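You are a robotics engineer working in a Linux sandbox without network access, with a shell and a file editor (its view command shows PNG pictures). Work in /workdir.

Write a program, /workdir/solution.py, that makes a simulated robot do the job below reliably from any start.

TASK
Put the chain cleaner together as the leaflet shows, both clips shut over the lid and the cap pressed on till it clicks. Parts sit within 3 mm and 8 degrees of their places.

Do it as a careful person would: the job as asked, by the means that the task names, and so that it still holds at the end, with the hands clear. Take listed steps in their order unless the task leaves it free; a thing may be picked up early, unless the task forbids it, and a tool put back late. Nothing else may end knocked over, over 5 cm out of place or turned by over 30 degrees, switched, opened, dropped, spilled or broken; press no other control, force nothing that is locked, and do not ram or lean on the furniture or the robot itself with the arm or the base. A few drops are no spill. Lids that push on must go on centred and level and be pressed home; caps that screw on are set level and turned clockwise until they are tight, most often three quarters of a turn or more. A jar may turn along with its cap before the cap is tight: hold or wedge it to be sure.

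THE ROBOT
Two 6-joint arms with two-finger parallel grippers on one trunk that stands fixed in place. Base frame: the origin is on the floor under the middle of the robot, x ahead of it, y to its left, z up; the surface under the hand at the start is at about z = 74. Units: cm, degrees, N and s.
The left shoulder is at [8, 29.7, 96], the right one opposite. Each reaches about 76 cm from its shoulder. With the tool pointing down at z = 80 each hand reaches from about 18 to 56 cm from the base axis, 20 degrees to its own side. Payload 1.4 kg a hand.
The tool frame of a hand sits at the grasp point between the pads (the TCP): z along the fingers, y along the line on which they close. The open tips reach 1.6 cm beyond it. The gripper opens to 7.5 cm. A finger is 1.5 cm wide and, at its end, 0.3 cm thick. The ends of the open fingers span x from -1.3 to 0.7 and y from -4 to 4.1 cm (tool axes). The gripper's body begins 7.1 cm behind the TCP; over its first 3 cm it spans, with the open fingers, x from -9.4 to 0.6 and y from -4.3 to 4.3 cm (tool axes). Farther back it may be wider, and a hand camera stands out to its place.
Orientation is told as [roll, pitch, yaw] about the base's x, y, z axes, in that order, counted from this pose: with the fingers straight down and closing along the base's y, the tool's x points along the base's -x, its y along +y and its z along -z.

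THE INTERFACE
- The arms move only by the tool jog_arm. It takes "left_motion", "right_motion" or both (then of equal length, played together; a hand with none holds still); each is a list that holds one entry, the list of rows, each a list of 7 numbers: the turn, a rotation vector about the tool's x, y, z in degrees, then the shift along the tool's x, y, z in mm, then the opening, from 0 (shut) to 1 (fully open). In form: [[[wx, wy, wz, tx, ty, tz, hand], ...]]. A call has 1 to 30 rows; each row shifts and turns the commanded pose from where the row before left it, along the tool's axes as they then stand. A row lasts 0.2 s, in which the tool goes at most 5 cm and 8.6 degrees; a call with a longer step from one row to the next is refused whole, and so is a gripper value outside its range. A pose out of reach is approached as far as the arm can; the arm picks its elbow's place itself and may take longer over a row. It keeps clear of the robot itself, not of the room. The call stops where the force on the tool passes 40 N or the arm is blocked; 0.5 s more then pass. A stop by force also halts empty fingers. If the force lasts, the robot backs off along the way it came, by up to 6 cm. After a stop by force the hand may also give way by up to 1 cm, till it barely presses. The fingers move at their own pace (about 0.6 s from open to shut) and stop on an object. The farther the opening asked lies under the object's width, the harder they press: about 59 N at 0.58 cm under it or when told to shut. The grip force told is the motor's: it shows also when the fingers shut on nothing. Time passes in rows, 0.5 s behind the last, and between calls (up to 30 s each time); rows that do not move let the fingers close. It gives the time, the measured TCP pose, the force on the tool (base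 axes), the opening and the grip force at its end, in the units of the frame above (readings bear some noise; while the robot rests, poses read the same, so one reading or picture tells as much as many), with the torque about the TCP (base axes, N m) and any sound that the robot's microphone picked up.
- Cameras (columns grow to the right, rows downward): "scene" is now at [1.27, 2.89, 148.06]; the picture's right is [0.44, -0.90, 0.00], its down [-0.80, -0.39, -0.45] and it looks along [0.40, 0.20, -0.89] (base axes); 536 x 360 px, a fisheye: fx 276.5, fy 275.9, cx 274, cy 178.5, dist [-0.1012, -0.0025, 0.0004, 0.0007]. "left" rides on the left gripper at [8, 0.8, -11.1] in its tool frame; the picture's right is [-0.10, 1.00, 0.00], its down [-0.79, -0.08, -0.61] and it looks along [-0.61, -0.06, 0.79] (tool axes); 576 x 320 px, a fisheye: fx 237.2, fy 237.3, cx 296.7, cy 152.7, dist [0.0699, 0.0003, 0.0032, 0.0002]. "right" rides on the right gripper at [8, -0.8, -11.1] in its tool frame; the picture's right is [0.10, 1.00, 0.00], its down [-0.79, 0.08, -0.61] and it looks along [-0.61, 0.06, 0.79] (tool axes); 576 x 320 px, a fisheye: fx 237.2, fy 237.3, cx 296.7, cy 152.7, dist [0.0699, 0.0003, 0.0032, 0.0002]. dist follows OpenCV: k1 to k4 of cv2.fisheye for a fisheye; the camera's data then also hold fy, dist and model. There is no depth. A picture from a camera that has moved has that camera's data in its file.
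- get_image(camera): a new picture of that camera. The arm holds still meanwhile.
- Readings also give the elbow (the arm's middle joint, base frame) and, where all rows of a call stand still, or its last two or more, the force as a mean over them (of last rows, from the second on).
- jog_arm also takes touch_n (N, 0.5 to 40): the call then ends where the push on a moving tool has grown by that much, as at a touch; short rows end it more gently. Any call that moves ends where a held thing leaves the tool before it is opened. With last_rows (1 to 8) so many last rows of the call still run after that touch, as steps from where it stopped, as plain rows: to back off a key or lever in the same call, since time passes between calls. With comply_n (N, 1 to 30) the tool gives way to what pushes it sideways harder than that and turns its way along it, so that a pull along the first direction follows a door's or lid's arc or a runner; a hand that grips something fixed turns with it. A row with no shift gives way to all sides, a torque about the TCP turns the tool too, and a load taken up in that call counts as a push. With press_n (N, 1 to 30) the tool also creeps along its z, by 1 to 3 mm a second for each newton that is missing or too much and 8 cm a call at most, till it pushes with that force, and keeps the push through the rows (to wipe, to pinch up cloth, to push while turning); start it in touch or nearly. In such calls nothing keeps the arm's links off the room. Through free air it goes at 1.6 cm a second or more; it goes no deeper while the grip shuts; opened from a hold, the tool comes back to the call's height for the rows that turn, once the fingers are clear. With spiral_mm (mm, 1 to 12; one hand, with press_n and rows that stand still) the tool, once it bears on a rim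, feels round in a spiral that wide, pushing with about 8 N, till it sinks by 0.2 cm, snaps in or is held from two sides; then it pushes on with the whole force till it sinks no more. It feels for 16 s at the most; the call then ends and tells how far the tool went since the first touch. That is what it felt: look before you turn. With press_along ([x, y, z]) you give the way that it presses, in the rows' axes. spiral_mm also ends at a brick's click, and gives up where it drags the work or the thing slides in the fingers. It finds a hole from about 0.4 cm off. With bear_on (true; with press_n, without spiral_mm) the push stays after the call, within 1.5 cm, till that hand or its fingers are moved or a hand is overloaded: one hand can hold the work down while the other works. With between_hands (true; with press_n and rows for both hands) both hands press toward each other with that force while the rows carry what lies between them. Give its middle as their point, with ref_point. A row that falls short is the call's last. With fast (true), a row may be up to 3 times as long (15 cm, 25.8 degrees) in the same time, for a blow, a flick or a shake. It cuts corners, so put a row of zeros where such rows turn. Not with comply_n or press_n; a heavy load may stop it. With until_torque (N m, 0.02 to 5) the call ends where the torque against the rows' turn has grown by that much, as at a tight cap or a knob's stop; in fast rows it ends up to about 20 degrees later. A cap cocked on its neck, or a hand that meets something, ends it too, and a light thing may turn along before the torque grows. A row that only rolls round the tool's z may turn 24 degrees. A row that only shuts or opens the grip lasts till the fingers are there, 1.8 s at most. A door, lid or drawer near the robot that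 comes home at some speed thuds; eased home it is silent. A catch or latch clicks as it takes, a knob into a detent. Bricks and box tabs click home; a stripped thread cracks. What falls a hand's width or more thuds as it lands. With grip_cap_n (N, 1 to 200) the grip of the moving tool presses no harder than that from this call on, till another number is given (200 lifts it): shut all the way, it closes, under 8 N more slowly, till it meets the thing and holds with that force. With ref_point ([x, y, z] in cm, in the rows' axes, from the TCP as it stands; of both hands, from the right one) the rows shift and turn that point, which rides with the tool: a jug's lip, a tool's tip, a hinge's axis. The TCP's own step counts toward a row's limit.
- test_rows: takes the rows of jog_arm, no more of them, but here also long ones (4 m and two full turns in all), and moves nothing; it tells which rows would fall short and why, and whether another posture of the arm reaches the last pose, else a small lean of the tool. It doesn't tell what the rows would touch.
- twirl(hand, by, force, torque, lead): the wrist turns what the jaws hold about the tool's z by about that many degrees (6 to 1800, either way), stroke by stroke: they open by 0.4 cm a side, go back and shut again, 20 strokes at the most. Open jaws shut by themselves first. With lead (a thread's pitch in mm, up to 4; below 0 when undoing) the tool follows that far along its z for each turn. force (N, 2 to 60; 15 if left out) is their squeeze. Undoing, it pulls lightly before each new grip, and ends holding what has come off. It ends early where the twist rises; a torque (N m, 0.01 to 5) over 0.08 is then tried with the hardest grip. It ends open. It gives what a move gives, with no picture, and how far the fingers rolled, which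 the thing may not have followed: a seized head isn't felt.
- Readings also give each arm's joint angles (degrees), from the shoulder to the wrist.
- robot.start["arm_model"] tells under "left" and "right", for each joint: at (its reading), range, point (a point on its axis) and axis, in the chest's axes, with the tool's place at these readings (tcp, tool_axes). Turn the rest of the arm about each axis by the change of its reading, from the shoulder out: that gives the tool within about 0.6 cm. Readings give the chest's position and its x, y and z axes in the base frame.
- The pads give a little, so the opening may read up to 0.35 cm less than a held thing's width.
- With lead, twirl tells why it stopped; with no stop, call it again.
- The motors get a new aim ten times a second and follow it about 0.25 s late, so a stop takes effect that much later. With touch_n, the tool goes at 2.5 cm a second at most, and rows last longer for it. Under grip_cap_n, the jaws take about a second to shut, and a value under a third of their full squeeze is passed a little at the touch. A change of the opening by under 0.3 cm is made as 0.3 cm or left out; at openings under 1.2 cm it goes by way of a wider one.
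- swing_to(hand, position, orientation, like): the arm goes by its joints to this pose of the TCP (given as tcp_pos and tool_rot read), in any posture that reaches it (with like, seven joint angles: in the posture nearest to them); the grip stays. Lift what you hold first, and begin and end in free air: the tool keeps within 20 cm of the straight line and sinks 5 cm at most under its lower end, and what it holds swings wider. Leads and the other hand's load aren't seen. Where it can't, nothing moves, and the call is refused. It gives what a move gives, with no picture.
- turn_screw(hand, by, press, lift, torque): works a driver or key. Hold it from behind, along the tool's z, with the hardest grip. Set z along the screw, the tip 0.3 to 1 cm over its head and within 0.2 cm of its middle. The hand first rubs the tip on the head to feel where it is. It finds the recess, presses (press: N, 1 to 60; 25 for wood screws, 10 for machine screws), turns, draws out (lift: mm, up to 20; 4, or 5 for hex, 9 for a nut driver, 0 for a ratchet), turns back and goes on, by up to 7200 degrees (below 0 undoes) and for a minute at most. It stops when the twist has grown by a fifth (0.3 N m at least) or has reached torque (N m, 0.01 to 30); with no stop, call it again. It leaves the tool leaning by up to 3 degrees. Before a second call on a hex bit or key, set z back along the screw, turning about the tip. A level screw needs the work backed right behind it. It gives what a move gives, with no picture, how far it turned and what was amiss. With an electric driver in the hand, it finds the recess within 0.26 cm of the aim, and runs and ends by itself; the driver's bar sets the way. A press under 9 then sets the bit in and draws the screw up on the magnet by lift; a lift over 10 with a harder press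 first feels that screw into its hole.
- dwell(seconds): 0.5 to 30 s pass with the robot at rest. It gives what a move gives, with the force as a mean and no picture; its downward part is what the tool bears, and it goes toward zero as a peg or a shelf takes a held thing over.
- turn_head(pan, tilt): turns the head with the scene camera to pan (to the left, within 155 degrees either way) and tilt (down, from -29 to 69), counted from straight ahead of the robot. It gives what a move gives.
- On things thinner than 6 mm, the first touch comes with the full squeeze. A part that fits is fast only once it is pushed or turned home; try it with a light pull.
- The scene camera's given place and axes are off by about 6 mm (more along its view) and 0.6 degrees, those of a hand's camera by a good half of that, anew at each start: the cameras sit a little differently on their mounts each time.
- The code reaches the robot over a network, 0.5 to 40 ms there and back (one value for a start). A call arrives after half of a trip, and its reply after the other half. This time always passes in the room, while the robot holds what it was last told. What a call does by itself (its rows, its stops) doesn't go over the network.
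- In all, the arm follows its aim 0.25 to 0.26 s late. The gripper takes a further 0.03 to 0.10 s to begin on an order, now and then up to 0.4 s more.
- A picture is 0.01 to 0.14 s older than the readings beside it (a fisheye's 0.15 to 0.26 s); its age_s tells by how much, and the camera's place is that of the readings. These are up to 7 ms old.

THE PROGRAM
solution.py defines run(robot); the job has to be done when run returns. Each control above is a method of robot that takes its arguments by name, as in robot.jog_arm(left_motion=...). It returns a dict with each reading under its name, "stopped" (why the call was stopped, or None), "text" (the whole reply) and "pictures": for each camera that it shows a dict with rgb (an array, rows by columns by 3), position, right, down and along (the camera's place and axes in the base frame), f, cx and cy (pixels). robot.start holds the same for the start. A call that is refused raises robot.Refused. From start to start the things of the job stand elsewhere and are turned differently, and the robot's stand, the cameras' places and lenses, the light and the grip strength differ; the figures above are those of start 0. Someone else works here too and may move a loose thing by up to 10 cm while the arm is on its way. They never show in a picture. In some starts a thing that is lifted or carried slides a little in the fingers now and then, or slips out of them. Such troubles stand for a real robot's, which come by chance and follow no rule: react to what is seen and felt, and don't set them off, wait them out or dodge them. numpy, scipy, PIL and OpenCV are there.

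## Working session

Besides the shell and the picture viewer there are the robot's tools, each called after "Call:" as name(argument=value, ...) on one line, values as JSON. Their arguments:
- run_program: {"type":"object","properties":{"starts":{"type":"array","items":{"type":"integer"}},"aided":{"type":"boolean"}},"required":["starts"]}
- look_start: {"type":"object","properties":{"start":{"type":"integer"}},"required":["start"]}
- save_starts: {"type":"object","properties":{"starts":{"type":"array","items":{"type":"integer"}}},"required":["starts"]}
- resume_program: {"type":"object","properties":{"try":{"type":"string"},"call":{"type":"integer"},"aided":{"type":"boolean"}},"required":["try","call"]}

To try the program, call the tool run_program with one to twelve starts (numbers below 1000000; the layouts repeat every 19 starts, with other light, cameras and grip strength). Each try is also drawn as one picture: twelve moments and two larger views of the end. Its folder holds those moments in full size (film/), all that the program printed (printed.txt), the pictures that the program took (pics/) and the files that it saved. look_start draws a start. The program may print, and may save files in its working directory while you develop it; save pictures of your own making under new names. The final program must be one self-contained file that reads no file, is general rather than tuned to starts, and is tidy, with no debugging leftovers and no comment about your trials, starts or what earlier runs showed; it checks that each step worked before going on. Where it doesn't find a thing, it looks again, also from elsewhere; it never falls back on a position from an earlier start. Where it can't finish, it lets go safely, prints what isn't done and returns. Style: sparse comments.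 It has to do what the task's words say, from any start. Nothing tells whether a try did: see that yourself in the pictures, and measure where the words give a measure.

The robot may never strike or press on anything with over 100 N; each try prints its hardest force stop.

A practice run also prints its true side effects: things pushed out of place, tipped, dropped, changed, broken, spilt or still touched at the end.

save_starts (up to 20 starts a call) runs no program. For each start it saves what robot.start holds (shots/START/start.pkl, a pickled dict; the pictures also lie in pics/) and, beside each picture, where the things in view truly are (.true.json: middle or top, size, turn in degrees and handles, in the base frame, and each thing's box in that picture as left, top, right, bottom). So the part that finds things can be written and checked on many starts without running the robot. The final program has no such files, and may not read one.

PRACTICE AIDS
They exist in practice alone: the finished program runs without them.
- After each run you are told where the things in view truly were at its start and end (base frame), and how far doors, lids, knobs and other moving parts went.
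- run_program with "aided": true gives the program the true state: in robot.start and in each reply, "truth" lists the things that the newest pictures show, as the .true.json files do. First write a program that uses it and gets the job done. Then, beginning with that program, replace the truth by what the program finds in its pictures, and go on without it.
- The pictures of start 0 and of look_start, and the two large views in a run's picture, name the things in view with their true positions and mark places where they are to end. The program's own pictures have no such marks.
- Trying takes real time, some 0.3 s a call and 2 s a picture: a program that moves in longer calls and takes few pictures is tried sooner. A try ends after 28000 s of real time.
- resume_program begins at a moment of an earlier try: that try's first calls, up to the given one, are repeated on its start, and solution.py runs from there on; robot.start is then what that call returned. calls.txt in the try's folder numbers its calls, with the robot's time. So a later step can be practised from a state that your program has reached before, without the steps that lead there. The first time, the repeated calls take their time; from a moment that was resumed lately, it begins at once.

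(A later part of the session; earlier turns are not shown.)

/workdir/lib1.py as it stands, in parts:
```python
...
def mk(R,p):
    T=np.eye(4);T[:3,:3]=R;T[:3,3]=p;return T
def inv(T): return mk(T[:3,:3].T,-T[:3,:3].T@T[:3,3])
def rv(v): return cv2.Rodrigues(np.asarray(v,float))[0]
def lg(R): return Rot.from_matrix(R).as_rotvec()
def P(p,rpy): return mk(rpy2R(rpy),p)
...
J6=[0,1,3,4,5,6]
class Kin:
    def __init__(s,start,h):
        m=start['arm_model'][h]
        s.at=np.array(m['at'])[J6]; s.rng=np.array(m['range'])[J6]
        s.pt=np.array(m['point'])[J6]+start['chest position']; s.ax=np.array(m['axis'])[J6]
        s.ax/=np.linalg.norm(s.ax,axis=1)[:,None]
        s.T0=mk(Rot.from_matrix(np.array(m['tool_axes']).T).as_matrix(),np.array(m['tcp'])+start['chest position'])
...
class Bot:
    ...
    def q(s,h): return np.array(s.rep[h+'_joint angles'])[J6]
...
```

```bash
cd /workdir; cat > geo.py <<'E'
from lib1 import *
from scipy.spatial import ConvexHull
from scipy.optimize import least_squares
np.set_printoptions(precision=3,suppress=True,linewidth=170)
def app(T,p): return p@T[:3,:3].T+T[:3,3]
def tw(v): return mk(rv(v[3:]),v[:3])
def Z(yaw,p=(0,0,0)): return mk(rv([0,0,np.radians(yaw)]),p)
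class Pic:
    def __init__(s,d):
        s.rgb=d['rgb']; s.f=np.array([d['f'],d['fy']]); s.c=np.array([d['cx'],d['cy']]); s.k=np.array(d['dist'])
        s.T=mk(Rot.from_matrix(np.array([d['right'],d['down'],d['along']]).T).as_matrix(),d['position'])
        s.img=cv2.GaussianBlur(s.rgb.astype(np.float32),(0,0),0.6)
    def proj(s,p):
        r=np.hypot(p[...,0],p[...,1])+1e-9; t=np.arctan2(r,p[...,2]); u=t*t; k=s.k
        return p[...,:2]*(t*(1+u*(k[0]+u*(k[1]+u*(k[2]+u*k[3]))))/r)[...,None]*s.f+s.c
    def ray(s,uv):
        m=(np.asarray(uv,float)-s.c)/s.f; d=np.linalg.norm(m,axis=-1)+1e-9; t=d.copy(); k=s.k
        for i in range(12):
            u=t*t; t=d/(1+u*(k[0]+u*(k[1]+u*(k[2]+u*k[3]))))
        return np.concatenate([m*(np.sin(t)/d)[...,None],np.cos(t)[...,None]],-1)
def samp(img,uv):
    uv=uv.astype(np.float32)
    return cv2.remap(img,uv[...,0],uv[...,1],cv2.INTER_LINEAR,borderMode=cv2.BORDER_REPLICATE)
def box(x0,x1,y0,y1,z0,z1): return np.array([[x,y,z] for x in (x0,x1) for y in (y0,y1) for z in (z0,z1)],float)
def lathe(prof,at=(0,0,0),axis=2,n=24):
    a=(np.arange(n)+.5)*2*np.pi/n
    p=np.concatenate([np.c_[r*1.003*np.cos(a),r*1.003*np.sin(a),np.full(n,h)] for r,h in prof])
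    return np.roll(p,axis+1,1)+at
class Solid:
    def __init__(s,pieces,step=0.15):
        pl=[];st=[];E=[];s.pieces=pieces
        for v in pieces:
            h=ConvexHull(v); eq=h.equations
            same=np.abs(eq[:,None]-eq[None]).max(2)<1e-5; first=same.argmax(1)
            st.append(sum(map(len,pl))); pl.append(eq[np.unique(first)])
            for i,nb in enumerate(h.neighbors):
                for k,j in enumerate(nb):
                    if i<j and first[i]!=first[j]:
                        a,b=v[np.delete(h.simplices[i],k)]; l=np.linalg.norm(b-a); n=max(1,round(l/step))
                        t=(np.arange(n)[:,None]+.5)/n
                        E.append(np.c_[a+t*(b-a),np.tile(np.r_[(b-a)/l,eq[i,:3],eq[j,:3],l/n],(n,1))])
        s.pl=np.concatenate(pl); s.st=np.array(st); E=np.concatenate(E)
        s.p,s.t,s.n1,s.n2,s.len=E[:,:3],E[:,3:6],E[:,6:9],E[:,9:12],E[:,12]
    def depth(s,c,d):
        den=d@s.pl[:,:3].T; den[np.abs(den)<1e-12]=1e-12; t=-(s.pl[:,:3]@c+s.pl[:,3])/den
        a=np.maximum.reduceat(np.where(den<0,t,0),s.st,1); b=np.minimum.reduceat(np.where(den>0,t,1e9),s.st,1)
        return np.where(a<b,a,np.inf).min(1)
    def outline(s,c,gap=0.1):
        v=s.p-c; k=(v*s.n1).sum(1)*(v*s.n2).sum(1)<0
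        p=s.p[k]; o=np.cross(v[k],s.t[k]); o/=np.linalg.norm(o,axis=1)[:,None]+1e-12
        o*=np.sign((o*(s.n1+s.n2)[k]).sum(1))[:,None]
        ok=np.isinf(s.depth(c,p+0.004*o-c))
        p,o=p[ok],o[ok]; ok=np.isinf(s.depth(c,p+gap*o-c))
        return p[ok],o[ok]
    def creases(s,c):
        v=s.p-c; a=(v*s.n1).sum(1);b=(v*s.n2).sum(1)
        k=((a<0)|(b<0))&(((s.n1*s.n2).sum(1)<0.9)|(a*b<0))
        p=s.p[k]; q=p+0.004*(s.n1+s.n2)[k]
        e=np.cross(s.t[k],s.n1[k]); e*=np.sign((e*s.n2[k]).sum(1))[:,None]
        e2=np.cross(s.t[k],s.n2[k]); e2*=np.sign((e2*s.n1[k]).sum(1))[:,None]
        def ins(q): return (np.maximum.reduceat(q@s.pl[:,:3].T+s.pl[:,3],s.st,1)<0).any(1)
        ok=(s.depth(c,q-c)>1)&~ins(p+.01*e-.003*s.n1[k])&~ins(p+.01*e2-.003*s.n2[k])
        return p[ok]
def sig(x): return 1/(1+np.exp(-np.clip(x,-30,30)))
def blue(c): return sig((np.log((c[...,2]+8)/(c[...,0]+8))-0.15)/0.1)
def edges(pic,T,sol,cls,K,mask=None):
    """T: solid->camera"""
    p,o=sol.outline(inv(T)[:3,3])
    uv=pic.proj(app(T,p)); n=pic.proj(app(T,p+0.01*o))-uv; n/=np.linalg.norm(n,axis=1)[:,None]
    ok=(uv>3).all(1)&(uv[:,0]<572)&(uv[:,1]<316)&(np.linalg.norm(uv-pic.c,axis=1)<262)
    if mask is not None: ok&=samp(mask,uv[:,None])[:,0]<0.5
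    p,uv,n=p[ok],uv[ok],n[ok]
    if len(p)==0: return p,uv,n,np.zeros(0)
    s=np.arange(-K-2.5,K+2.6,0.5); pr=samp(pic.img,uv[:,None]+s[None,:,None]*n[:,None])
    g=np.linalg.norm(pr[:,4:]-pr[:,:-4],axis=2)[:,2:-2]; c=cls(pr); w=c[:,:-8]*(1-c[:,8:]); s=s[4:-4]
    pk=np.zeros_like(g); pk[:,1:-1]=(g[:,1:-1]>=g[:,2:])&(g[:,1:-1]>g[:,:-2])
    sc=pk*w*g/(g+10)*np.exp(-0.5*(s/K)**2); j=sc.argmax(1).clip(1,len(s)-2); i=np.arange(len(p))
    a,b,c=g[i,j-1],g[i,j],g[i,j+1]; d=s[j]+0.25*np.clip((a-c)/(a-2*b+c-1e-6),-1,1)
    return p,uv+d[:,None]*n,n,sc[i,j]*(sc[i,j]>0.1)
def fit6(pic,T,sol,cls,Ks=(14,10,6,4,2.5,2,2),mask=None):
    for K in Ks:
        p,uv,n,w=edges(pic,T,sol,cls,K,mask)
        for it in range(4):
            f=lambda x:((pic.proj(app(T@tw(x),p))-uv)*n).sum(1)
            r=f(np.zeros(6)); J=np.array([(f(e*1e-4)-r)/1e-4 for e in np.eye(6)]).T
            W=w/(1+(r/(0.2*K))**2)
            T=T@tw(-np.linalg.solve(J.T@(J*W[:,None])+1e-2*np.eye(6),J.T@(W*r)))
    return T,(p,uv,n,w,r)
def overlay(pic,items,sc=5,pad=12,rot=True,pts=None,gam=0.7):
    im=cv2.resize((255*(pic.rgb[...,::-1]/255.)**gam).astype(np.uint8),None,fx=sc,fy=sc,interpolation=cv2.INTER_CUBIC); A=[]
    for T,sol,col in items:
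        uv=pic.proj(app(T,sol.creases(inv(T)[:3,3]))); A.append(uv)
        for u in (uv+.5)*sc-.5: cv2.circle(im,(int(round(u[0])),int(round(u[1]))),1 if sc>4 else 0,col,-1)
    if pts is not None:
        for u in (pts+.5)*sc-.5: cv2.circle(im,(int(round(u[0])),int(round(u[1]))),1,(0,0,255),-1)
    A=np.concatenate(A); a=np.maximum(A.min(0)-pad,0).astype(int)*sc; b=(A.max(0)+pad).astype(int)*sc
    im=im[a[1]:b[1],a[0]:b[0]]
    return cv2.rotate(im,cv2.ROTATE_180) if rot and im.size else im
def sheet(ims,path,W=1600):
    ims=[i for i in ims if i.size]; rows=[[]]
    for i in ims:
        if rows[-1] and sum(j.shape[1] for j in rows[-1])+i.shape[1]>W: rows.append([])
        rows[-1].append(i[:,:W])
    out=[]
    for r in rows:
        H=max(i.shape[0] for i in r); x=np.hstack([cv2.copyMakeBorder(i,0,H-i.shape[0],0,0,0) for i in r])
        out.append(cv2.copyMakeBorder(x,0,0,0,W-x.shape[1],0))
    cv2.imwrite(path,np.vstack(out))
E
cat > tubm.py <<'E'
from geo import *
D0=dict(w=2.2,h=4.8,t=0.25,n0=-5.2,n1=-1.5,n2=2.2,nw=0.45,nd=0.7,ew=0.7,ed=0.8,dx=4.9,dh=3.6,cx=5.5,cy=-3.3,cr=1.2,ch=1.4,sx=-4.2,sw=1.15,sd=0.7,s0=1.0,s1=3.0)
def tubsolid(d,step=0.15):
    g=type('o',(),d); P=[box(-7.5,7.5,-g.w,g.w,0,0.3),box(g.dx-.1,g.dx+.1,-g.w,g.w,0,g.dh)]
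    for y0,y1 in ((-g.w,-g.w+g.t),(g.w-g.t,g.w)):
        P.append(box(-7.5,7.5,y0,y1,0,g.h-g.nd))
        xs=[-7.5,g.n0-g.nw,g.n0+g.nw,g.n1-g.nw,g.n1+g.nw,g.n2-g.nw,g.n2+g.nw,7.5]
        P+=[box(xs[i],xs[i+1],y0,y1,g.h-g.nd,g.h) for i in (0,2,4,6)]
    for x0,x1 in ((-7.5,-7.5+g.t),(7.5-g.t,7.5)):
        P+=[box(x0,x1,-g.w,g.w,0,g.h-g.ed),box(x0,x1,-g.w,-g.ew,g.h-g.ed,g.h),box(x0,x1,g.ew,g.w,g.h-g.ed,g.h)]
    P.append(lathe([(g.cr,0),(g.cr,g.ch)],(g.cx,g.cy,0)))
    P.append(box(g.sx-g.sw,g.sx+g.sw,-g.w-g.sd,-g.w,g.s0,g.s1))
    return Solid(P,step)
def load(run,n):
    L=pickle.load(open(f'runs/{run}_start{n}/log.pkl','rb')); lay=pickle.load(open('lay.pkl','rb'))[n%19]
    t=[t for t in lay if 'tub' in t['name']][0]; W=Z(t['yaw'],[*t['centre'][:2],74])@mk(np.eye(3),[0,1.1,0])
    return [e for e in L if e[0]=='pic'],W,lay
def fingermask():
    m=np.zeros((320,576),np.float32)
    for poly in ([(135,60),(135,100),(160,145),(222,202),(233,200),(228,90),(200,60)],[(333,60),(336,192),(350,192),(400,135),(428,92),(400,60)],[(135,0),(135,98),(430,98),(430,0)]):
        cv2.fillPoly(m,[np.array(poly)],1)
    return m[::-1,::-1].copy()
E
python3 - <<'E'
from tubm import *
sol=tubsolid(D0);out={}
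for n in (0,16):
  E,W,lay=load('005',n);ims=[];out[n]=[]
  for i,e in enumerate(E):
    pic=Pic(e[2]);T0=inv(pic.T)@W
    best=None
    for rx in (-.05,0,.05):
      for ry in (-.05,0,.05):
        try: T,(p,uv,nn,w,r)=fit6(pic,tw([0,0,0,rx,ry,0])@T0,sol,blue,mask=fingermask())
        except Exception as ex: continue
        s=(w*(np.abs(r)<1)).sum()
        if best is None or s>best[0]: best=(s,T,len(p),np.median(np.abs(r[w>0])) if (w>0).any() else 9)
    if best is None: continue
    s,T,N,med=best
    C=W@inv(T)
    if s>80:
        out[n].append((i,T))
        print(n,i,int(s),N,round(med,2),C[:3,3]-pic.T[:3,3],np.degrees(lg(C[:3,:3]@pic.T[:3,:3].T)),np.round(np.array(e[3]['left_joint angles'])[J6]))
    if n==0 and i in (3,9,13,15,17): ims.append(overlay(pic,[(T,sol,(0,255,0))],4))
  if n==0: sheet(ims,'tmp/a.png')
pickle.dump(out,open('tmp/poses.pkl','wb'))
E
```

```text
0 0 144 392 0.23 [0.501 1.861 0.023] [0.424 3.309 4.599] [ 43.  14. 126.  42.  90. -85.]
0 1 198 457 0.31 [0.427 0.205 0.518] [4.937 1.68  3.993] [ 43.  18. 118.  42.  90. -86.]
0 2 139 528 0.54 [-1.533 -1.664  2.578] [10.373 -5.352  5.146] [ 32.  26. 107.  46.  90. -97.]
0 3 186 529 0.18 [0.559 1.534 0.325] [0.17  2.884 2.32 ] [ 40.  22. 115.  45.  90. -51.]
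0 4 226 569 0.4 [ 0.074 -0.606  0.755] [5.684 0.566 3.44 ] [ 39.  30. 101.  48.  90. -51.]
0 5 179 543 0.22 [-0.116  1.375  0.449] [-0.723  1.06   3.911] [ 31.  34.  93.  51.  90. -58.]
0 6 198 502 0.13 [ 0.692 -0.443  0.644] [4.622 4.779 2.295] [ 33.  26. 109.  47.  90. -13.]
0 7 169 384 0.16 [-0.091 -0.432  1.002] [3.732 1.812 3.306] [ 30.  37.  88.  53.  90. -14.]
0 8 114 355 0.27 [-0.445  1.528  0.77 ] [-2.415  1.481  3.636] [ 26.  41.  83.  55.  90. -18.]
0 9 386 719 0.18 [-0.231  1.308  0.78 ] [-2.686  2.129  2.189] [ 26.  25. 110.  46.  90.  24.]
0 10 133 222 0.25 [-0.478  0.556  0.576] [-2.121 -0.107  3.331] [21. 36. 90. 52. 90. 22.]
0 11 118 185 0.24 [0.113 0.894 0.767] [-2.871  1.855  3.132] [20. 40. 83. 55. 90. 20.]
0 12 199 427 0.16 [-0.15   1.393  0.624] [-3.958  2.691  1.95 ] [ 20.  19. 119.  44.  90.  63.]
0 13 158 265 0.19 [-0.077  0.258  0.947] [-2.557  0.208  3.239] [ 13.  28. 104.  47.  90.  58.]
0 14 278 454 0.1 [1.909 5.554 0.689] [-18.843   5.554   3.812] [14. 34. 94. 50. 90. 59.]
0 15 333 550 0.15 [0.351 0.391 1.056] [-1.878  2.979  2.257] [ 18.  10. 130.  41.  90. 102.]
0 16 346 506 0.16 [0.674 0.008 1.176] [-1.932  1.693  3.697] [ 10.  16. 121.  41.  90.  95.]
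0 17 346 554 0.16 [0.721 0.426 1.207] [-2.437  1.073  3.121] [ 12.  26. 107.  45.  90.  97.]
0 18 158 276 0.2 [0.248 5.035 6.259] [-13.046  -0.674   4.611] [ 41.  47.  72.  59.  90. 101.]
0 19 102 291 0.16 [0.02  2.745 0.261] [-3.323  1.84   4.637] [ 23.  32. 102.  48.  90. -96.]
0 20 234 514 0.27 [-0.163  0.727  1.39 ] [0.982 0.617 2.526] [ 19.  42.  81.  56.  90. -42.]
0 21 85 213 0.12 [-0.258  0.742  1.124] [-1.563  2.072  2.62 ] [10. 47. 73. 59. 90.  9.]
0 22 125 213 0.14 [  3.902 -14.983  24.849] [20.241 12.919  7.232] [ 2. 40. 88. 54. 90. 61.]
0 23 187 321 0.14 [-0.094  2.128  0.397] [-0.699  0.684  4.262] [ 44.  43.  79.  56.  90. -74.]
0 25 172 282 0.14 [-0.145  1.133  1.002] [-1.111  2.432  1.996] [30. 58. 54. 69. 90. 29.]
0 26 297 482 0.22 [0.062 0.634 1.283] [-1.878  2.843  2.05 ] [25. 43. 83. 56. 90. 84.]
0 27 171 497 0.29 [0.146 3.199 0.517] [-2.961  1.293  5.775] [ 29.  52.  69.  62.  90. -89.]
0 28 214 354 0.1 [ 6.189  8.249 -8.354] [-29.143  33.861   9.902] [12. 58. 56. 69. 90. 70.]
0 29 209 409 0.11 [-0.039  1.411  0.302] [-0.391  2.118  4.621] [ 19.  10. 132.  40.  90. -99.]
0 30 214 436 0.09 [-0.133  1.107  0.493] [-1.426  1.258  2.422] [ 15.  21. 116.  42.  90. -46.]
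0 31 231 503 0.25 [-2.146 -0.554  0.877] [ 0.43  -2.814  4.322] [  4.  26. 109.  44.  90.   3.]
0 32 110 294 0.04 [12.145 -7.951 16.342] [18.045 37.646 10.366] [ -7.  22. 116.  44.  90.  52.]
0 33 155 353 0.13 [-9.482 -0.804  3.515] [  6.47  -31.224   4.197] [ 47.  31. 100.  47.  90. -70.]
0 34 150 309 0.12 [-8.677  0.277 -0.411] [  2.903 -17.653   3.01 ] [ 41.  41.  82.  55.  90. -20.]
0 35 156 327 0.12 [-4.856  8.801 -3.616] [-26.994 -24.045  -4.896] [31. 41. 84. 55. 90. 30.]
0 36 258 448 0.16 [0.281 0.382 1.186] [-1.367  3.14   2.481] [ 26.  30. 104.  48.  90.  84.]
16 0 222 371 0.14 [ 1.106  1.184 -0.421] [-0.601  4.825  1.564] [ 35.  40.  87.  55.  91. -94.]
16 1 210 361 0.2 [1.76  0.418 0.075] [ 0.22   3.519 -0.603] [ 45.  42.  80.  57.  91. -86.]
16 2 192 340 0.31 [ 0.987 -0.461  0.071] [ 2.251  0.525 -1.657] [ 46.  48.  70.  61.  91. -84.]
16 3 234 472 0.32 [ 1.047  1.475 -0.368] [-2.647  2.067 -0.717] [ 34.  48.  70.  61.  91. -57.]
16 4 182 342 0.31 [ 2.623  1.228 -0.125] [-1.473  5.731 -0.138] [ 42.  59.  49.  71.  91. -49.]
16 5 162 325 0.35 [ 3.042  2.052 -0.566] [-2.682  8.117  0.605] [ 44.  61.  45.  73.  91. -47.]
16 6 208 476 0.29 [0.955 1.604 0.151] [-1.851  2.653 -0.912] [ 29.  58.  55.  69.  91. -17.]
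16 7 204 537 0.29 [0.328 1.323 0.85 ] [-0.846  2.516 -0.816] [24. 57. 57. 68. 91. 22.]
16 8 228 459 0.3 [5.593 0.816 0.571] [-1.054 21.346 -1.012] [27. 75. 19. 84. 91. 26.]
16 9 258 530 0.27 [0.553 1.417 1.081] [-0.834  1.655 -0.311] [34. 68. 36. 78. 91. 33.]
16 10 155 335 0.24 [-0.033  1.241  0.874] [-1.476  2.849 -1.117] [19. 48. 74. 61. 91. 63.]
16 11 166 278 0.18 [0.224 0.714 0.783] [0.633 0.006 0.306] [21. 50. 66. 63. 91. 66.]
16 12 264 466 0.14 [-0.477  1.295  0.835] [-0.34   0.722 -0.199] [31. 50. 65. 63. 91. 75.]
16 13 144 275 0.14 [-1.622  0.832  0.188] [-1.007 -2.534 -0.72 ] [ 19.  38.  90.  54.  91. 102.]
16 14 116 194 0.29 [0.032 0.972 0.333] [-0.542  2.286  0.109] [ 21.  38.  90.  53.  91. 105.]
16 16 170 376 0.18 [0.217 2.862 1.33 ] [-2.461  1.735 -1.676] [ 11.  24. 112.  44.  91.   9.]
16 17 88 227 0.2 [ 5.462 -1.945  3.926] [ 3.813 16.46   0.645] [  0.  18. 121.  42.  91.  59.]
16 18 107 172 0.16 [-3.248 -7.895  7.231] [21.698 -7.208  4.144] [  18.   31.  100.   48.   91. -100.]
16 20 161 410 0.28 [0.243 1.487 0.996] [-1.691  1.159 -1.146] [ 7. 50. 66. 62. 91.  6.]
16 22 110 156 0.13 [ 0.971  0.87  -0.146] [-1.334  2.665  1.405] [  12.   60.   54.   70.   91. -106.]
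16 24 274 562 0.28 [-0.716  1.315  2.252] [-0.845  1.146  0.593] [ -4.  30. 101.  47.  91.  -5.]
16 26 267 438 0.13 [ 0.928  1.187 -0.244] [-2.009  2.645  1.642] [ 25.  45.  76.  58.  90. -93.]
16 27 265 495 0.25 [ 1.244  1.333 -0.101] [-2.342  2.617 -0.844] [ 22.  67.  35.  77.  90. -39.]
```

View /workdir/tmp/a.png

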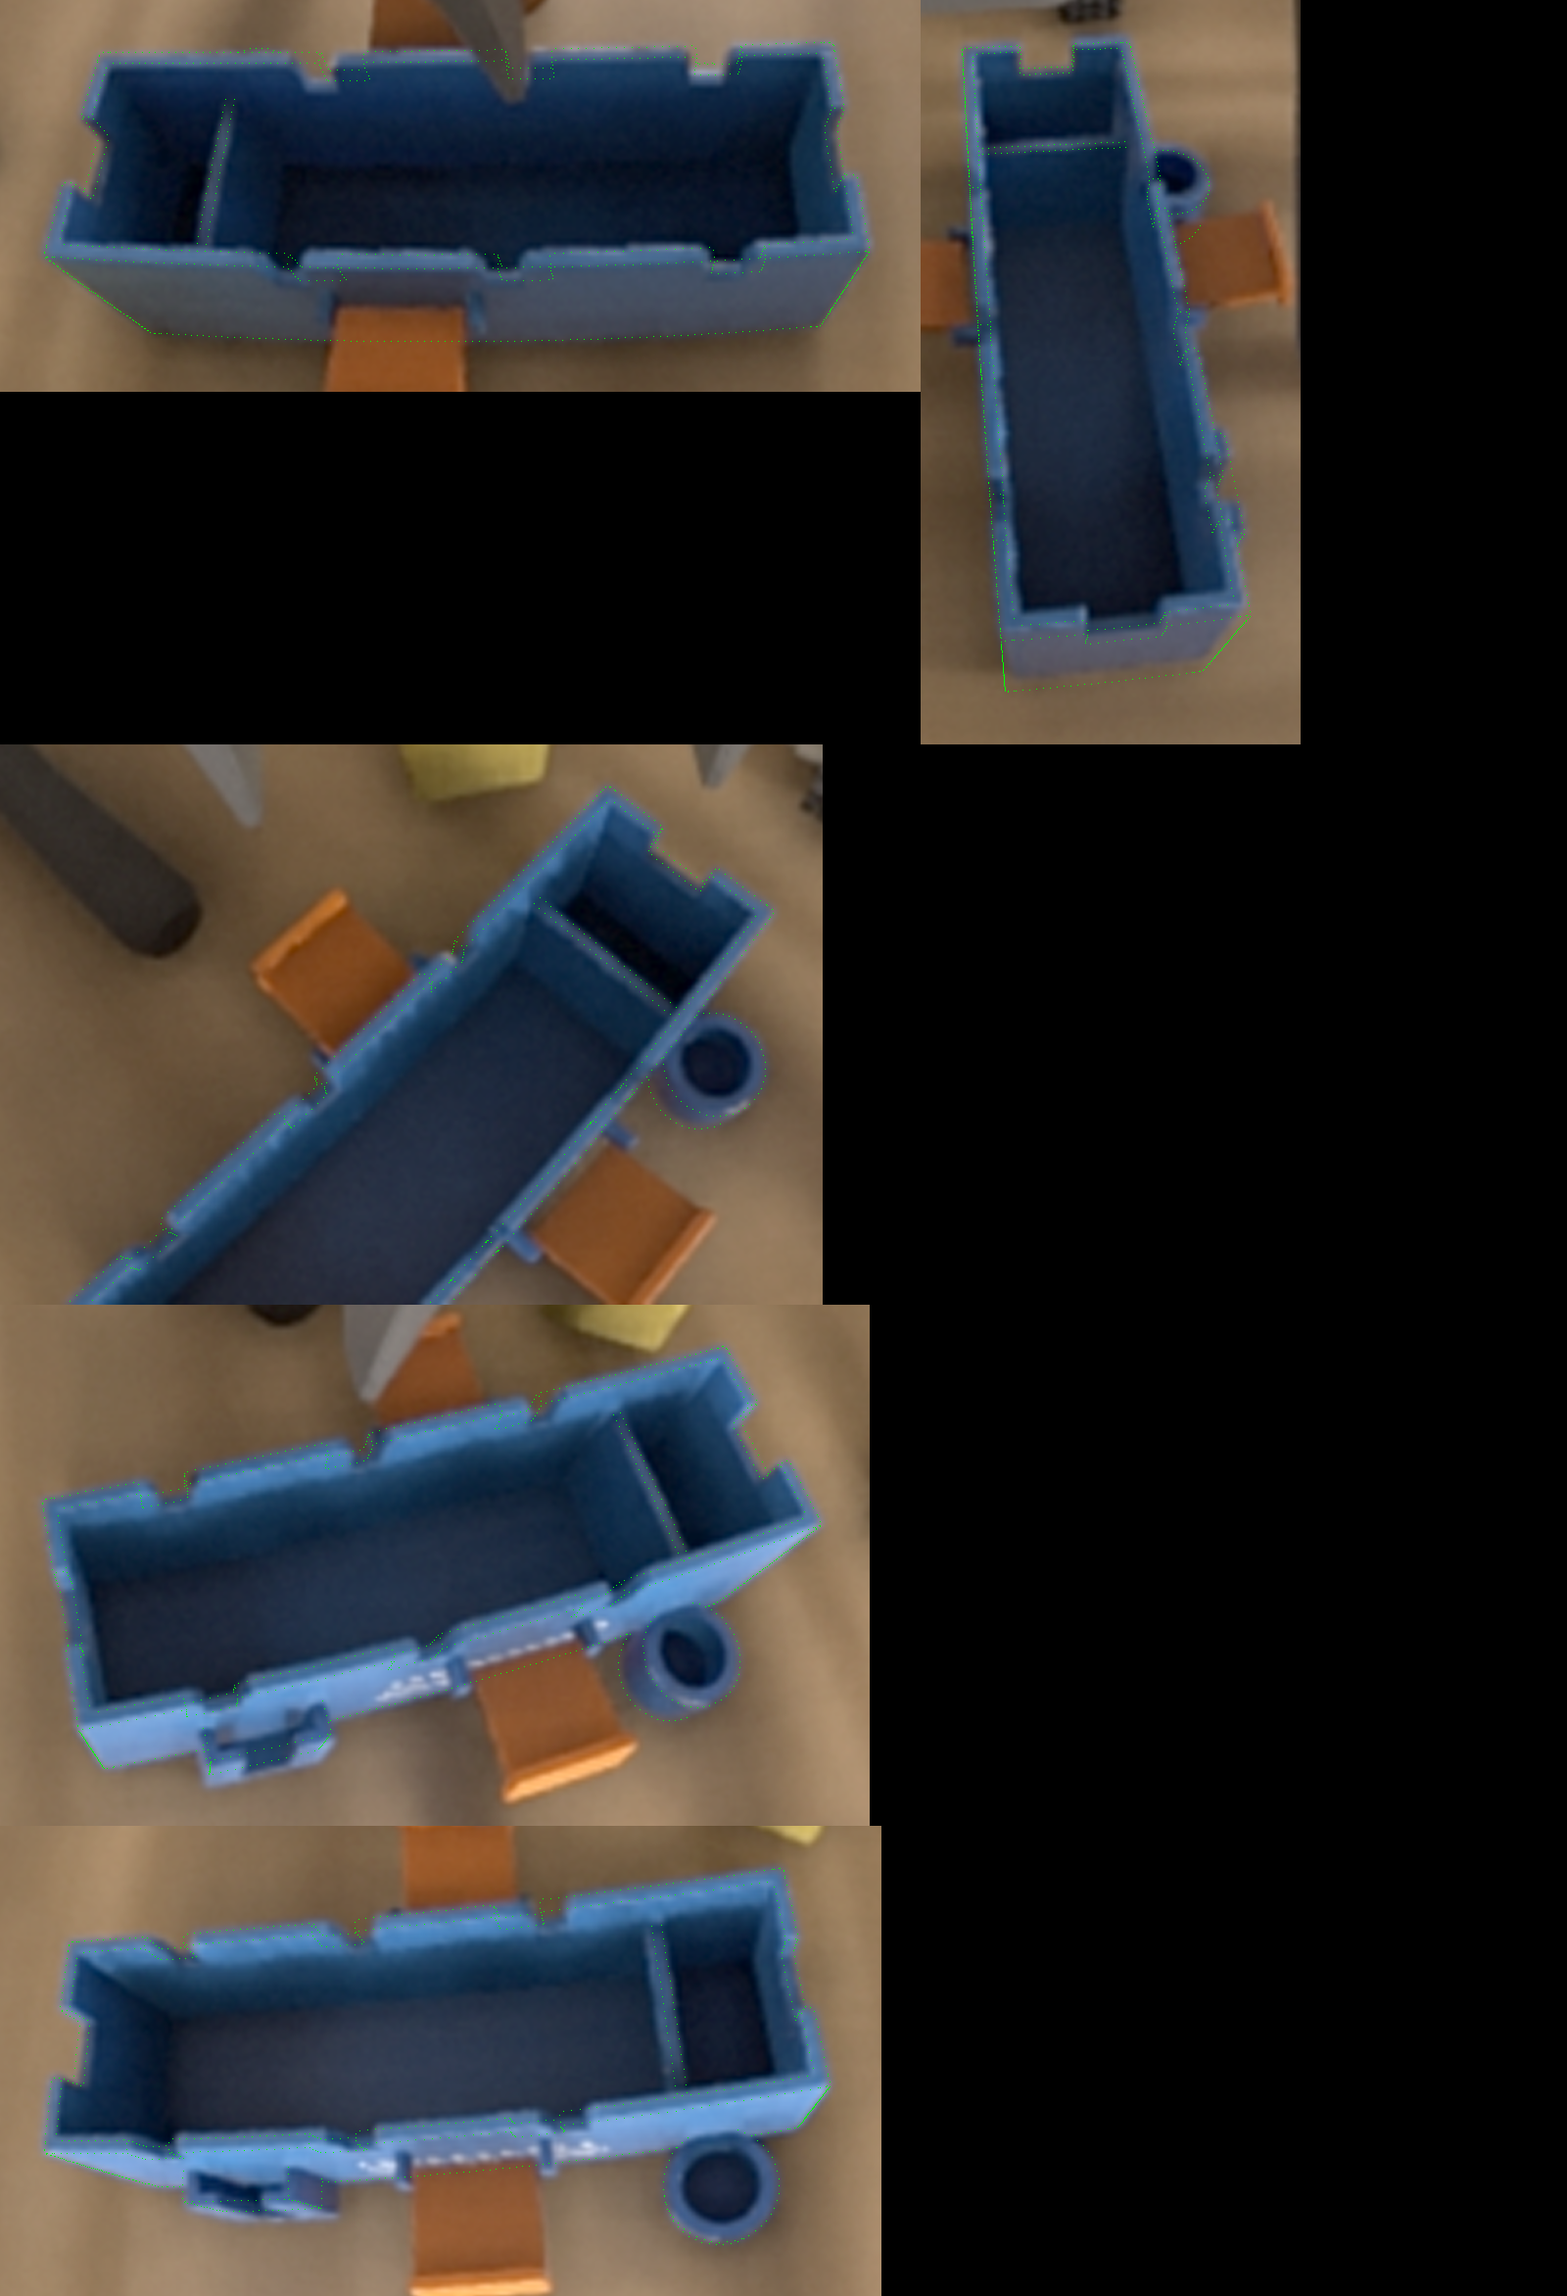

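```bash
cd /workdir; python3 - <<'E'
import re
s=open('geo.py').read()
s=s.replace("E.append(np.c_[a+t*(b-a),np.tile(np.r_[(b-a)/l,eq[i,:3],eq[j,:3],l/n],(n,1))])","E.append(np.c_[a+t*(b-a),np.tile(np.r_[(b-a)/l,eq[i,:3],eq[j,:3],l/n,off+np.delete(h.simplices[i],k)],(n,1)),t])")
s=s.replace("        for v in pieces:\n            h=ConvexHull(v)","        for off,v in zip(np.cumsum([0]+[len(v) for v in pieces]),pieces):\n            h=ConvexHull(v)")
s=s.replace("s.p,s.t,s.n1,s.n2,s.len=","s.ia,s.ib,s.tt=E[:,13].astype(int),E[:,14].astype(int),E[:,15:16]\n        s.p,s.t,s.n1,s.n2,s.len=")
s=s.replace("p,o=p[ok],o[ok]; ok=np.isinf(s.depth(c,p+gap*o-c))\n","s.last=np.flatnonzero(k)[ok]; p,o=p[ok],o[ok]; ok=np.isinf(s.depth(c,p+gap*o-c)); s.last=s.last[ok]\n")
s=s.replace("""        ok=(s.depth(c,q-c)>1)&~ins(p+.01*e-.003*s.n1[k])&~ins(p+.01*e2-.003*s.n2[k])
""","""        ok=(s.depth(c,q-c)>1)&~ins(p+.01*e-.003*s.n1[k])&~ins(p+.01*e2-.003*s.n2[k])
        s.last=np.flatnonzero(k)[ok]
""")
s=s.replace("    p,uv,n=p[ok],uv[ok],n[ok]\n","    p,uv,n=p[ok],uv[ok],n[ok]; sol.last=sol.last[ok]\n")
s=s.replace("pl=[];st=[];E=[];s.pieces=pieces","pl=[];st=[];E=[];s.pieces=pieces;s.V=np.concatenate(pieces)")
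s+='''
def inner(pic,T,sol,K,mask=None):
    c=inv(T)[:3,3]; sol.outline(c,0.004); sil=sol.last
    sol.creases(c); idx=np.setdiff1d(sol.last,sil); p=sol.p[idx]
    uv=pic.proj(app(T,p)); t=pic.proj(app(T,p+0.01*sol.t[idx]))-uv; t/=np.linalg.norm(t,axis=1)[:,None]+1e-9; n=t[:,::-1]*[1,-1]
    ok=(uv>3).all(1)&(uv[:,0]<572)&(uv[:,1]<316)&(np.linalg.norm(uv-pic.c,axis=1)<262)
    if mask is not None and len(uv): ok&=samp(mask,uv[:,None])[:,0]<0.5
    p,uv,n,idx=p[ok],uv[ok],n[ok],idx[ok]; sol.last=idx
    if len(p)==0: return p,uv,n,np.zeros(0)
    s=np.arange(-K-1,K+1.1,0.5); pr=samp(pic.img,uv[:,None]+s[None,:,None]*n[:,None])
    g=np.linalg.norm(pr[:,2:]-pr[:,:-2],axis=2); s=s[1:-1]
    pk=np.zeros_like(g); pk[:,1:-1]=(g[:,1:-1]>=g[:,2:])&(g[:,1:-1]>g[:,:-2])
    sc=pk*g*g/(g*g+100)*np.exp(-0.5*(s/K)**2); j=sc.argmax(1).clip(1,len(s)-2); i=np.arange(len(p))
    a,b,c=g[i,j-1],g[i,j],g[i,j+1]; d=s[j]+0.25*np.clip((a-c)/(a-2*b+c-1e-6),-1,1)
    return p,uv+d[:,None]*n,n,sc[i,j]*(sc[i,j]>0.15)
def bundle(views,build,d,free,cls,Ks,mask,win=0.3,prior=None,sig_pose=None,step=0.15):
    """views: list of [pic,T]; refines shape dict d and poses."""
    for K in Ks:
        sol=Solid(build(d),step); dV=np.array([(np.concatenate(build({**d,k:d[k]+1e-3}))-sol.V)/1e-3 for k in free])
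        H=np.eye(len(free))*3.;G=np.zeros(len(free));keep=[];rs=[]
        for v in views:
            pic,T=v[:2]; a=edges(pic,T,sol,cls,K,mask); idx=sol.last
            if win and K<=2.5:
                b=inner(pic,T,sol,min(K,1.5),mask); idx=np.r_[idx,sol.last]; a=[np.concatenate([x,y]) for x,y in zip(a,(b[0],b[1],b[2],b[3]*win))]
            p,uv,n,w=a
            f=lambda x,p:((pic.proj(app(T@tw(x),p))-uv)*n).sum(1)
            r=f(np.zeros(6),p); J=np.array([(f(e*1e-4,p)-r)/1e-4 for e in np.eye(6)]).T
            dp=dV[:,sol.ia[idx]]*(1-sol.tt[idx])+dV[:,sol.ib[idx]]*sol.tt[idx]
            B=np.array([(f(np.zeros(6),p+1e-4*x)-r)/1e-4 for x in dp]).T
            W=w/(1+(r/(0.25*K))**2); A=np.linalg.inv(J.T@(J*W[:,None])+np.diag([.3,.3,.3,100,100,100] if sig_pose is None else sig_pose)); C=J.T@(B*W[:,None]); g=J.T@(W*r)
            H+=B.T@(B*W[:,None])-C.T@A@C; G+=B.T@(W*r)-C.T@A@g; keep.append((A,C,g)); rs.append(r[w>0.3])
        x=-np.linalg.solve(H,G)
        for k,dx in zip(free,x): d[k]=round(float(d[k]+dx),4)
        for v,(A,C,g) in zip(views,keep): v[1]=v[1]@tw(-A@(g+C@x))
    print('med',np.median(np.abs(np.concatenate(rs))),{k:f'{d[k]:.3f}~{s:.3f}' for k,s in zip(free,0.5*np.sqrt(np.diag(np.linalg.inv(H))))})
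    return d
'''
open('geo.py','w').write(s)
E
cat > tubm.py <<'E'
from geo import *
D0=dict(w=2.1,h=4.8,t=0.2,n0=-4.8,n1=-1.2,n2=2.4,nw=0.4,nd=0.5,ew=0.7,ed=0.8,dx=4.9,dt=0.1,dh=3.6,cx=5.4,cy=-3.25,cr=1.15,ch=1.4,sx=-4.0,sw=1.15,sd=0.8,s0=1.0,s1=3.0,si=0.85,sn=0.5,sl=0.2)
def tubp(d):
    g=type('o',(),d); P=[box(-7.5,7.5,-g.w,g.w,0,0.3),box(g.dx-g.dt,g.dx+g.dt,-g.w+.1,g.w-.1,0,g.dh)]
    for y0,y1 in ((-g.w,-g.w+g.t),(g.w-g.t,g.w)):
        P.append(box(-7.5,7.5,y0,y1,0,g.h-g.nd))
        xs=[-7.5,g.n0-g.nw,g.n0+g.nw,g.n1-g.nw,g.n1+g.nw,g.n2-g.nw,g.n2+g.nw,7.5]
        P+=[box(xs[i],xs[i+1],y0,y1,g.h-g.nd,g.h) for i in (0,2,4,6)]
    for x0,x1 in ((-7.5,-7.5+g.t),(7.5-g.t,7.5)):
        P+=[box(x0,x1,-g.w,g.w,0,g.h-g.ed),box(x0,x1,-g.w,-g.ew,g.h-g.ed,g.h),box(x0,x1,g.ew,g.w,g.h-g.ed,g.h)]
    P.append(lathe([(g.cr,0),(g.cr,g.ch)],(g.cx,g.cy,0)))
    for s in (-1,1):
        P.append(box(g.sx+s*g.si,g.sx+s*g.sw,-g.w-g.sd,-g.w,g.s0,g.s1))
        P.append(box(g.sx+s*g.sn,g.sx+s*g.si,-g.w-g.sd,-g.w-g.sd+g.sl,g.s0,g.s1))
    P.append(box(g.sx-g.sw,g.sx+g.sw,-g.w-g.sd,-g.w,g.s0-.2,g.s0))
    return P
def load(run,n):
    L=pickle.load(open(f'runs/{run}_start{n}/log.pkl','rb')); lay=pickle.load(open('lay.pkl','rb'))[n%19]
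    t=[t for t in lay if 'tub' in t['name']][0]; W=Z(t['yaw'],[*t['centre'][:2],74])@mk(np.eye(3),[0,1.1,0])
    return [e for e in L if e[0]=='pic'],W,lay
def fingermask():
    m=np.zeros((320,576),np.float32)
    for poly in ([(135,60),(135,100),(160,145),(222,202),(233,200),(228,90),(200,60)],[(333,60),(336,192),(350,192),(400,135),(428,92),(400,60)],[(135,0),(135,98),(430,98),(430,0)]):
        cv2.fillPoly(m,[np.array(poly)],1)
    return m[::-1,::-1].copy()
E
cat > t1.py <<'E'
from tubm import *
poses=pickle.load(open('tmp/poses.pkl','rb'));views=[]
for n in (0,16):
    E,W,lay=load('005',n)
    # common error from good views
    good=[(i,T) for i,T in poses[n] if i in ({0:(3,9,12,15,16,17,20,26,29,30,36),16:(0,1,3,6,7,9,12,26,27)}[n])]
    for i,T in poses[n]:
        pic=Pic(E[i][2]); C=W@inv(T)
        if np.linalg.norm(C[:3,3]-pic.T[:3,3])<2.3: views.append([pic,T,n,i])
d=dict(D0);M=fingermask()
free=['w','h','n0','n1','n2','nw','nd','ew','ed','cx','cy','cr','ch','sx','sw','sd','s0','s1']
d=bundle(views,tubp,d,free,blue,(6,6,5,4,4,3,3),M)
d=bundle(views,tubp,d,list(d),blue,(2.5,2.5,2,2,1.5,1.5,1.5),M)
pickle.dump((views,d),open('tmp/tubfit.pkl','wb'))
sol=Solid(tubp(d),0.1)
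sheet([overlay(v[0],[(v[1],sol,(0,255,0))],5) for v in views if (v[2],v[3]) in ((0,15),(0,26),(16,3),(16,7))],'tmp/a.png',1500)
E
python3 t1.py
```

```text
med 0.20911193639039416 {'w': '2.197~0.001', 'h': '4.646~0.008', 'n0': '-4.999~0.005', 'n1': '-1.117~0.005', 'n2': '2.825~0.005', 'nw': '0.388~0.002', 'nd': '1.012~0.010', 'ew': '0.715~0.003', 'ed': '1.048~0.007', 'cx': '5.525~0.005', 'cy': '-3.263~0.005', 'cr': '1.161~0.004', 'ch': '1.163~0.015', 'sx': '-4.206~0.005', 'sw': '1.261~0.005', 'sd': '0.767~0.004', 's0': '0.019~0.020', 's1': '2.372~0.021'}
med 0.1896516382694144 {'w': '2.196~0.001', 'h': '4.704~0.008', 't': '0.307~0.002', 'n0': '-4.998~0.004', 'n1': '-1.105~0.005', 'n2': '2.811~0.004', 'nw': '0.384~0.002', 'nd': '0.997~0.009', 'ew': '0.726~0.003', 'ed': '1.051~0.007', 'dx': '4.843~0.006', 'dt': '0.169~0.003', 'dh': '3.571~0.016', 'cx': '5.527~0.005', 'cy': '-3.267~0.005', 'cr': '1.163~0.004', 'ch': '1.207~0.014', 'sx': '-4.200~0.004', 'sw': '1.262~0.005', 'sd': '0.781~0.004', 's0': '0.070~0.021', 's1': '2.484~0.017', 'si': '0.951~0.017', 'sn': '0.498~0.007', 'sl': '0.281~0.009'}
```

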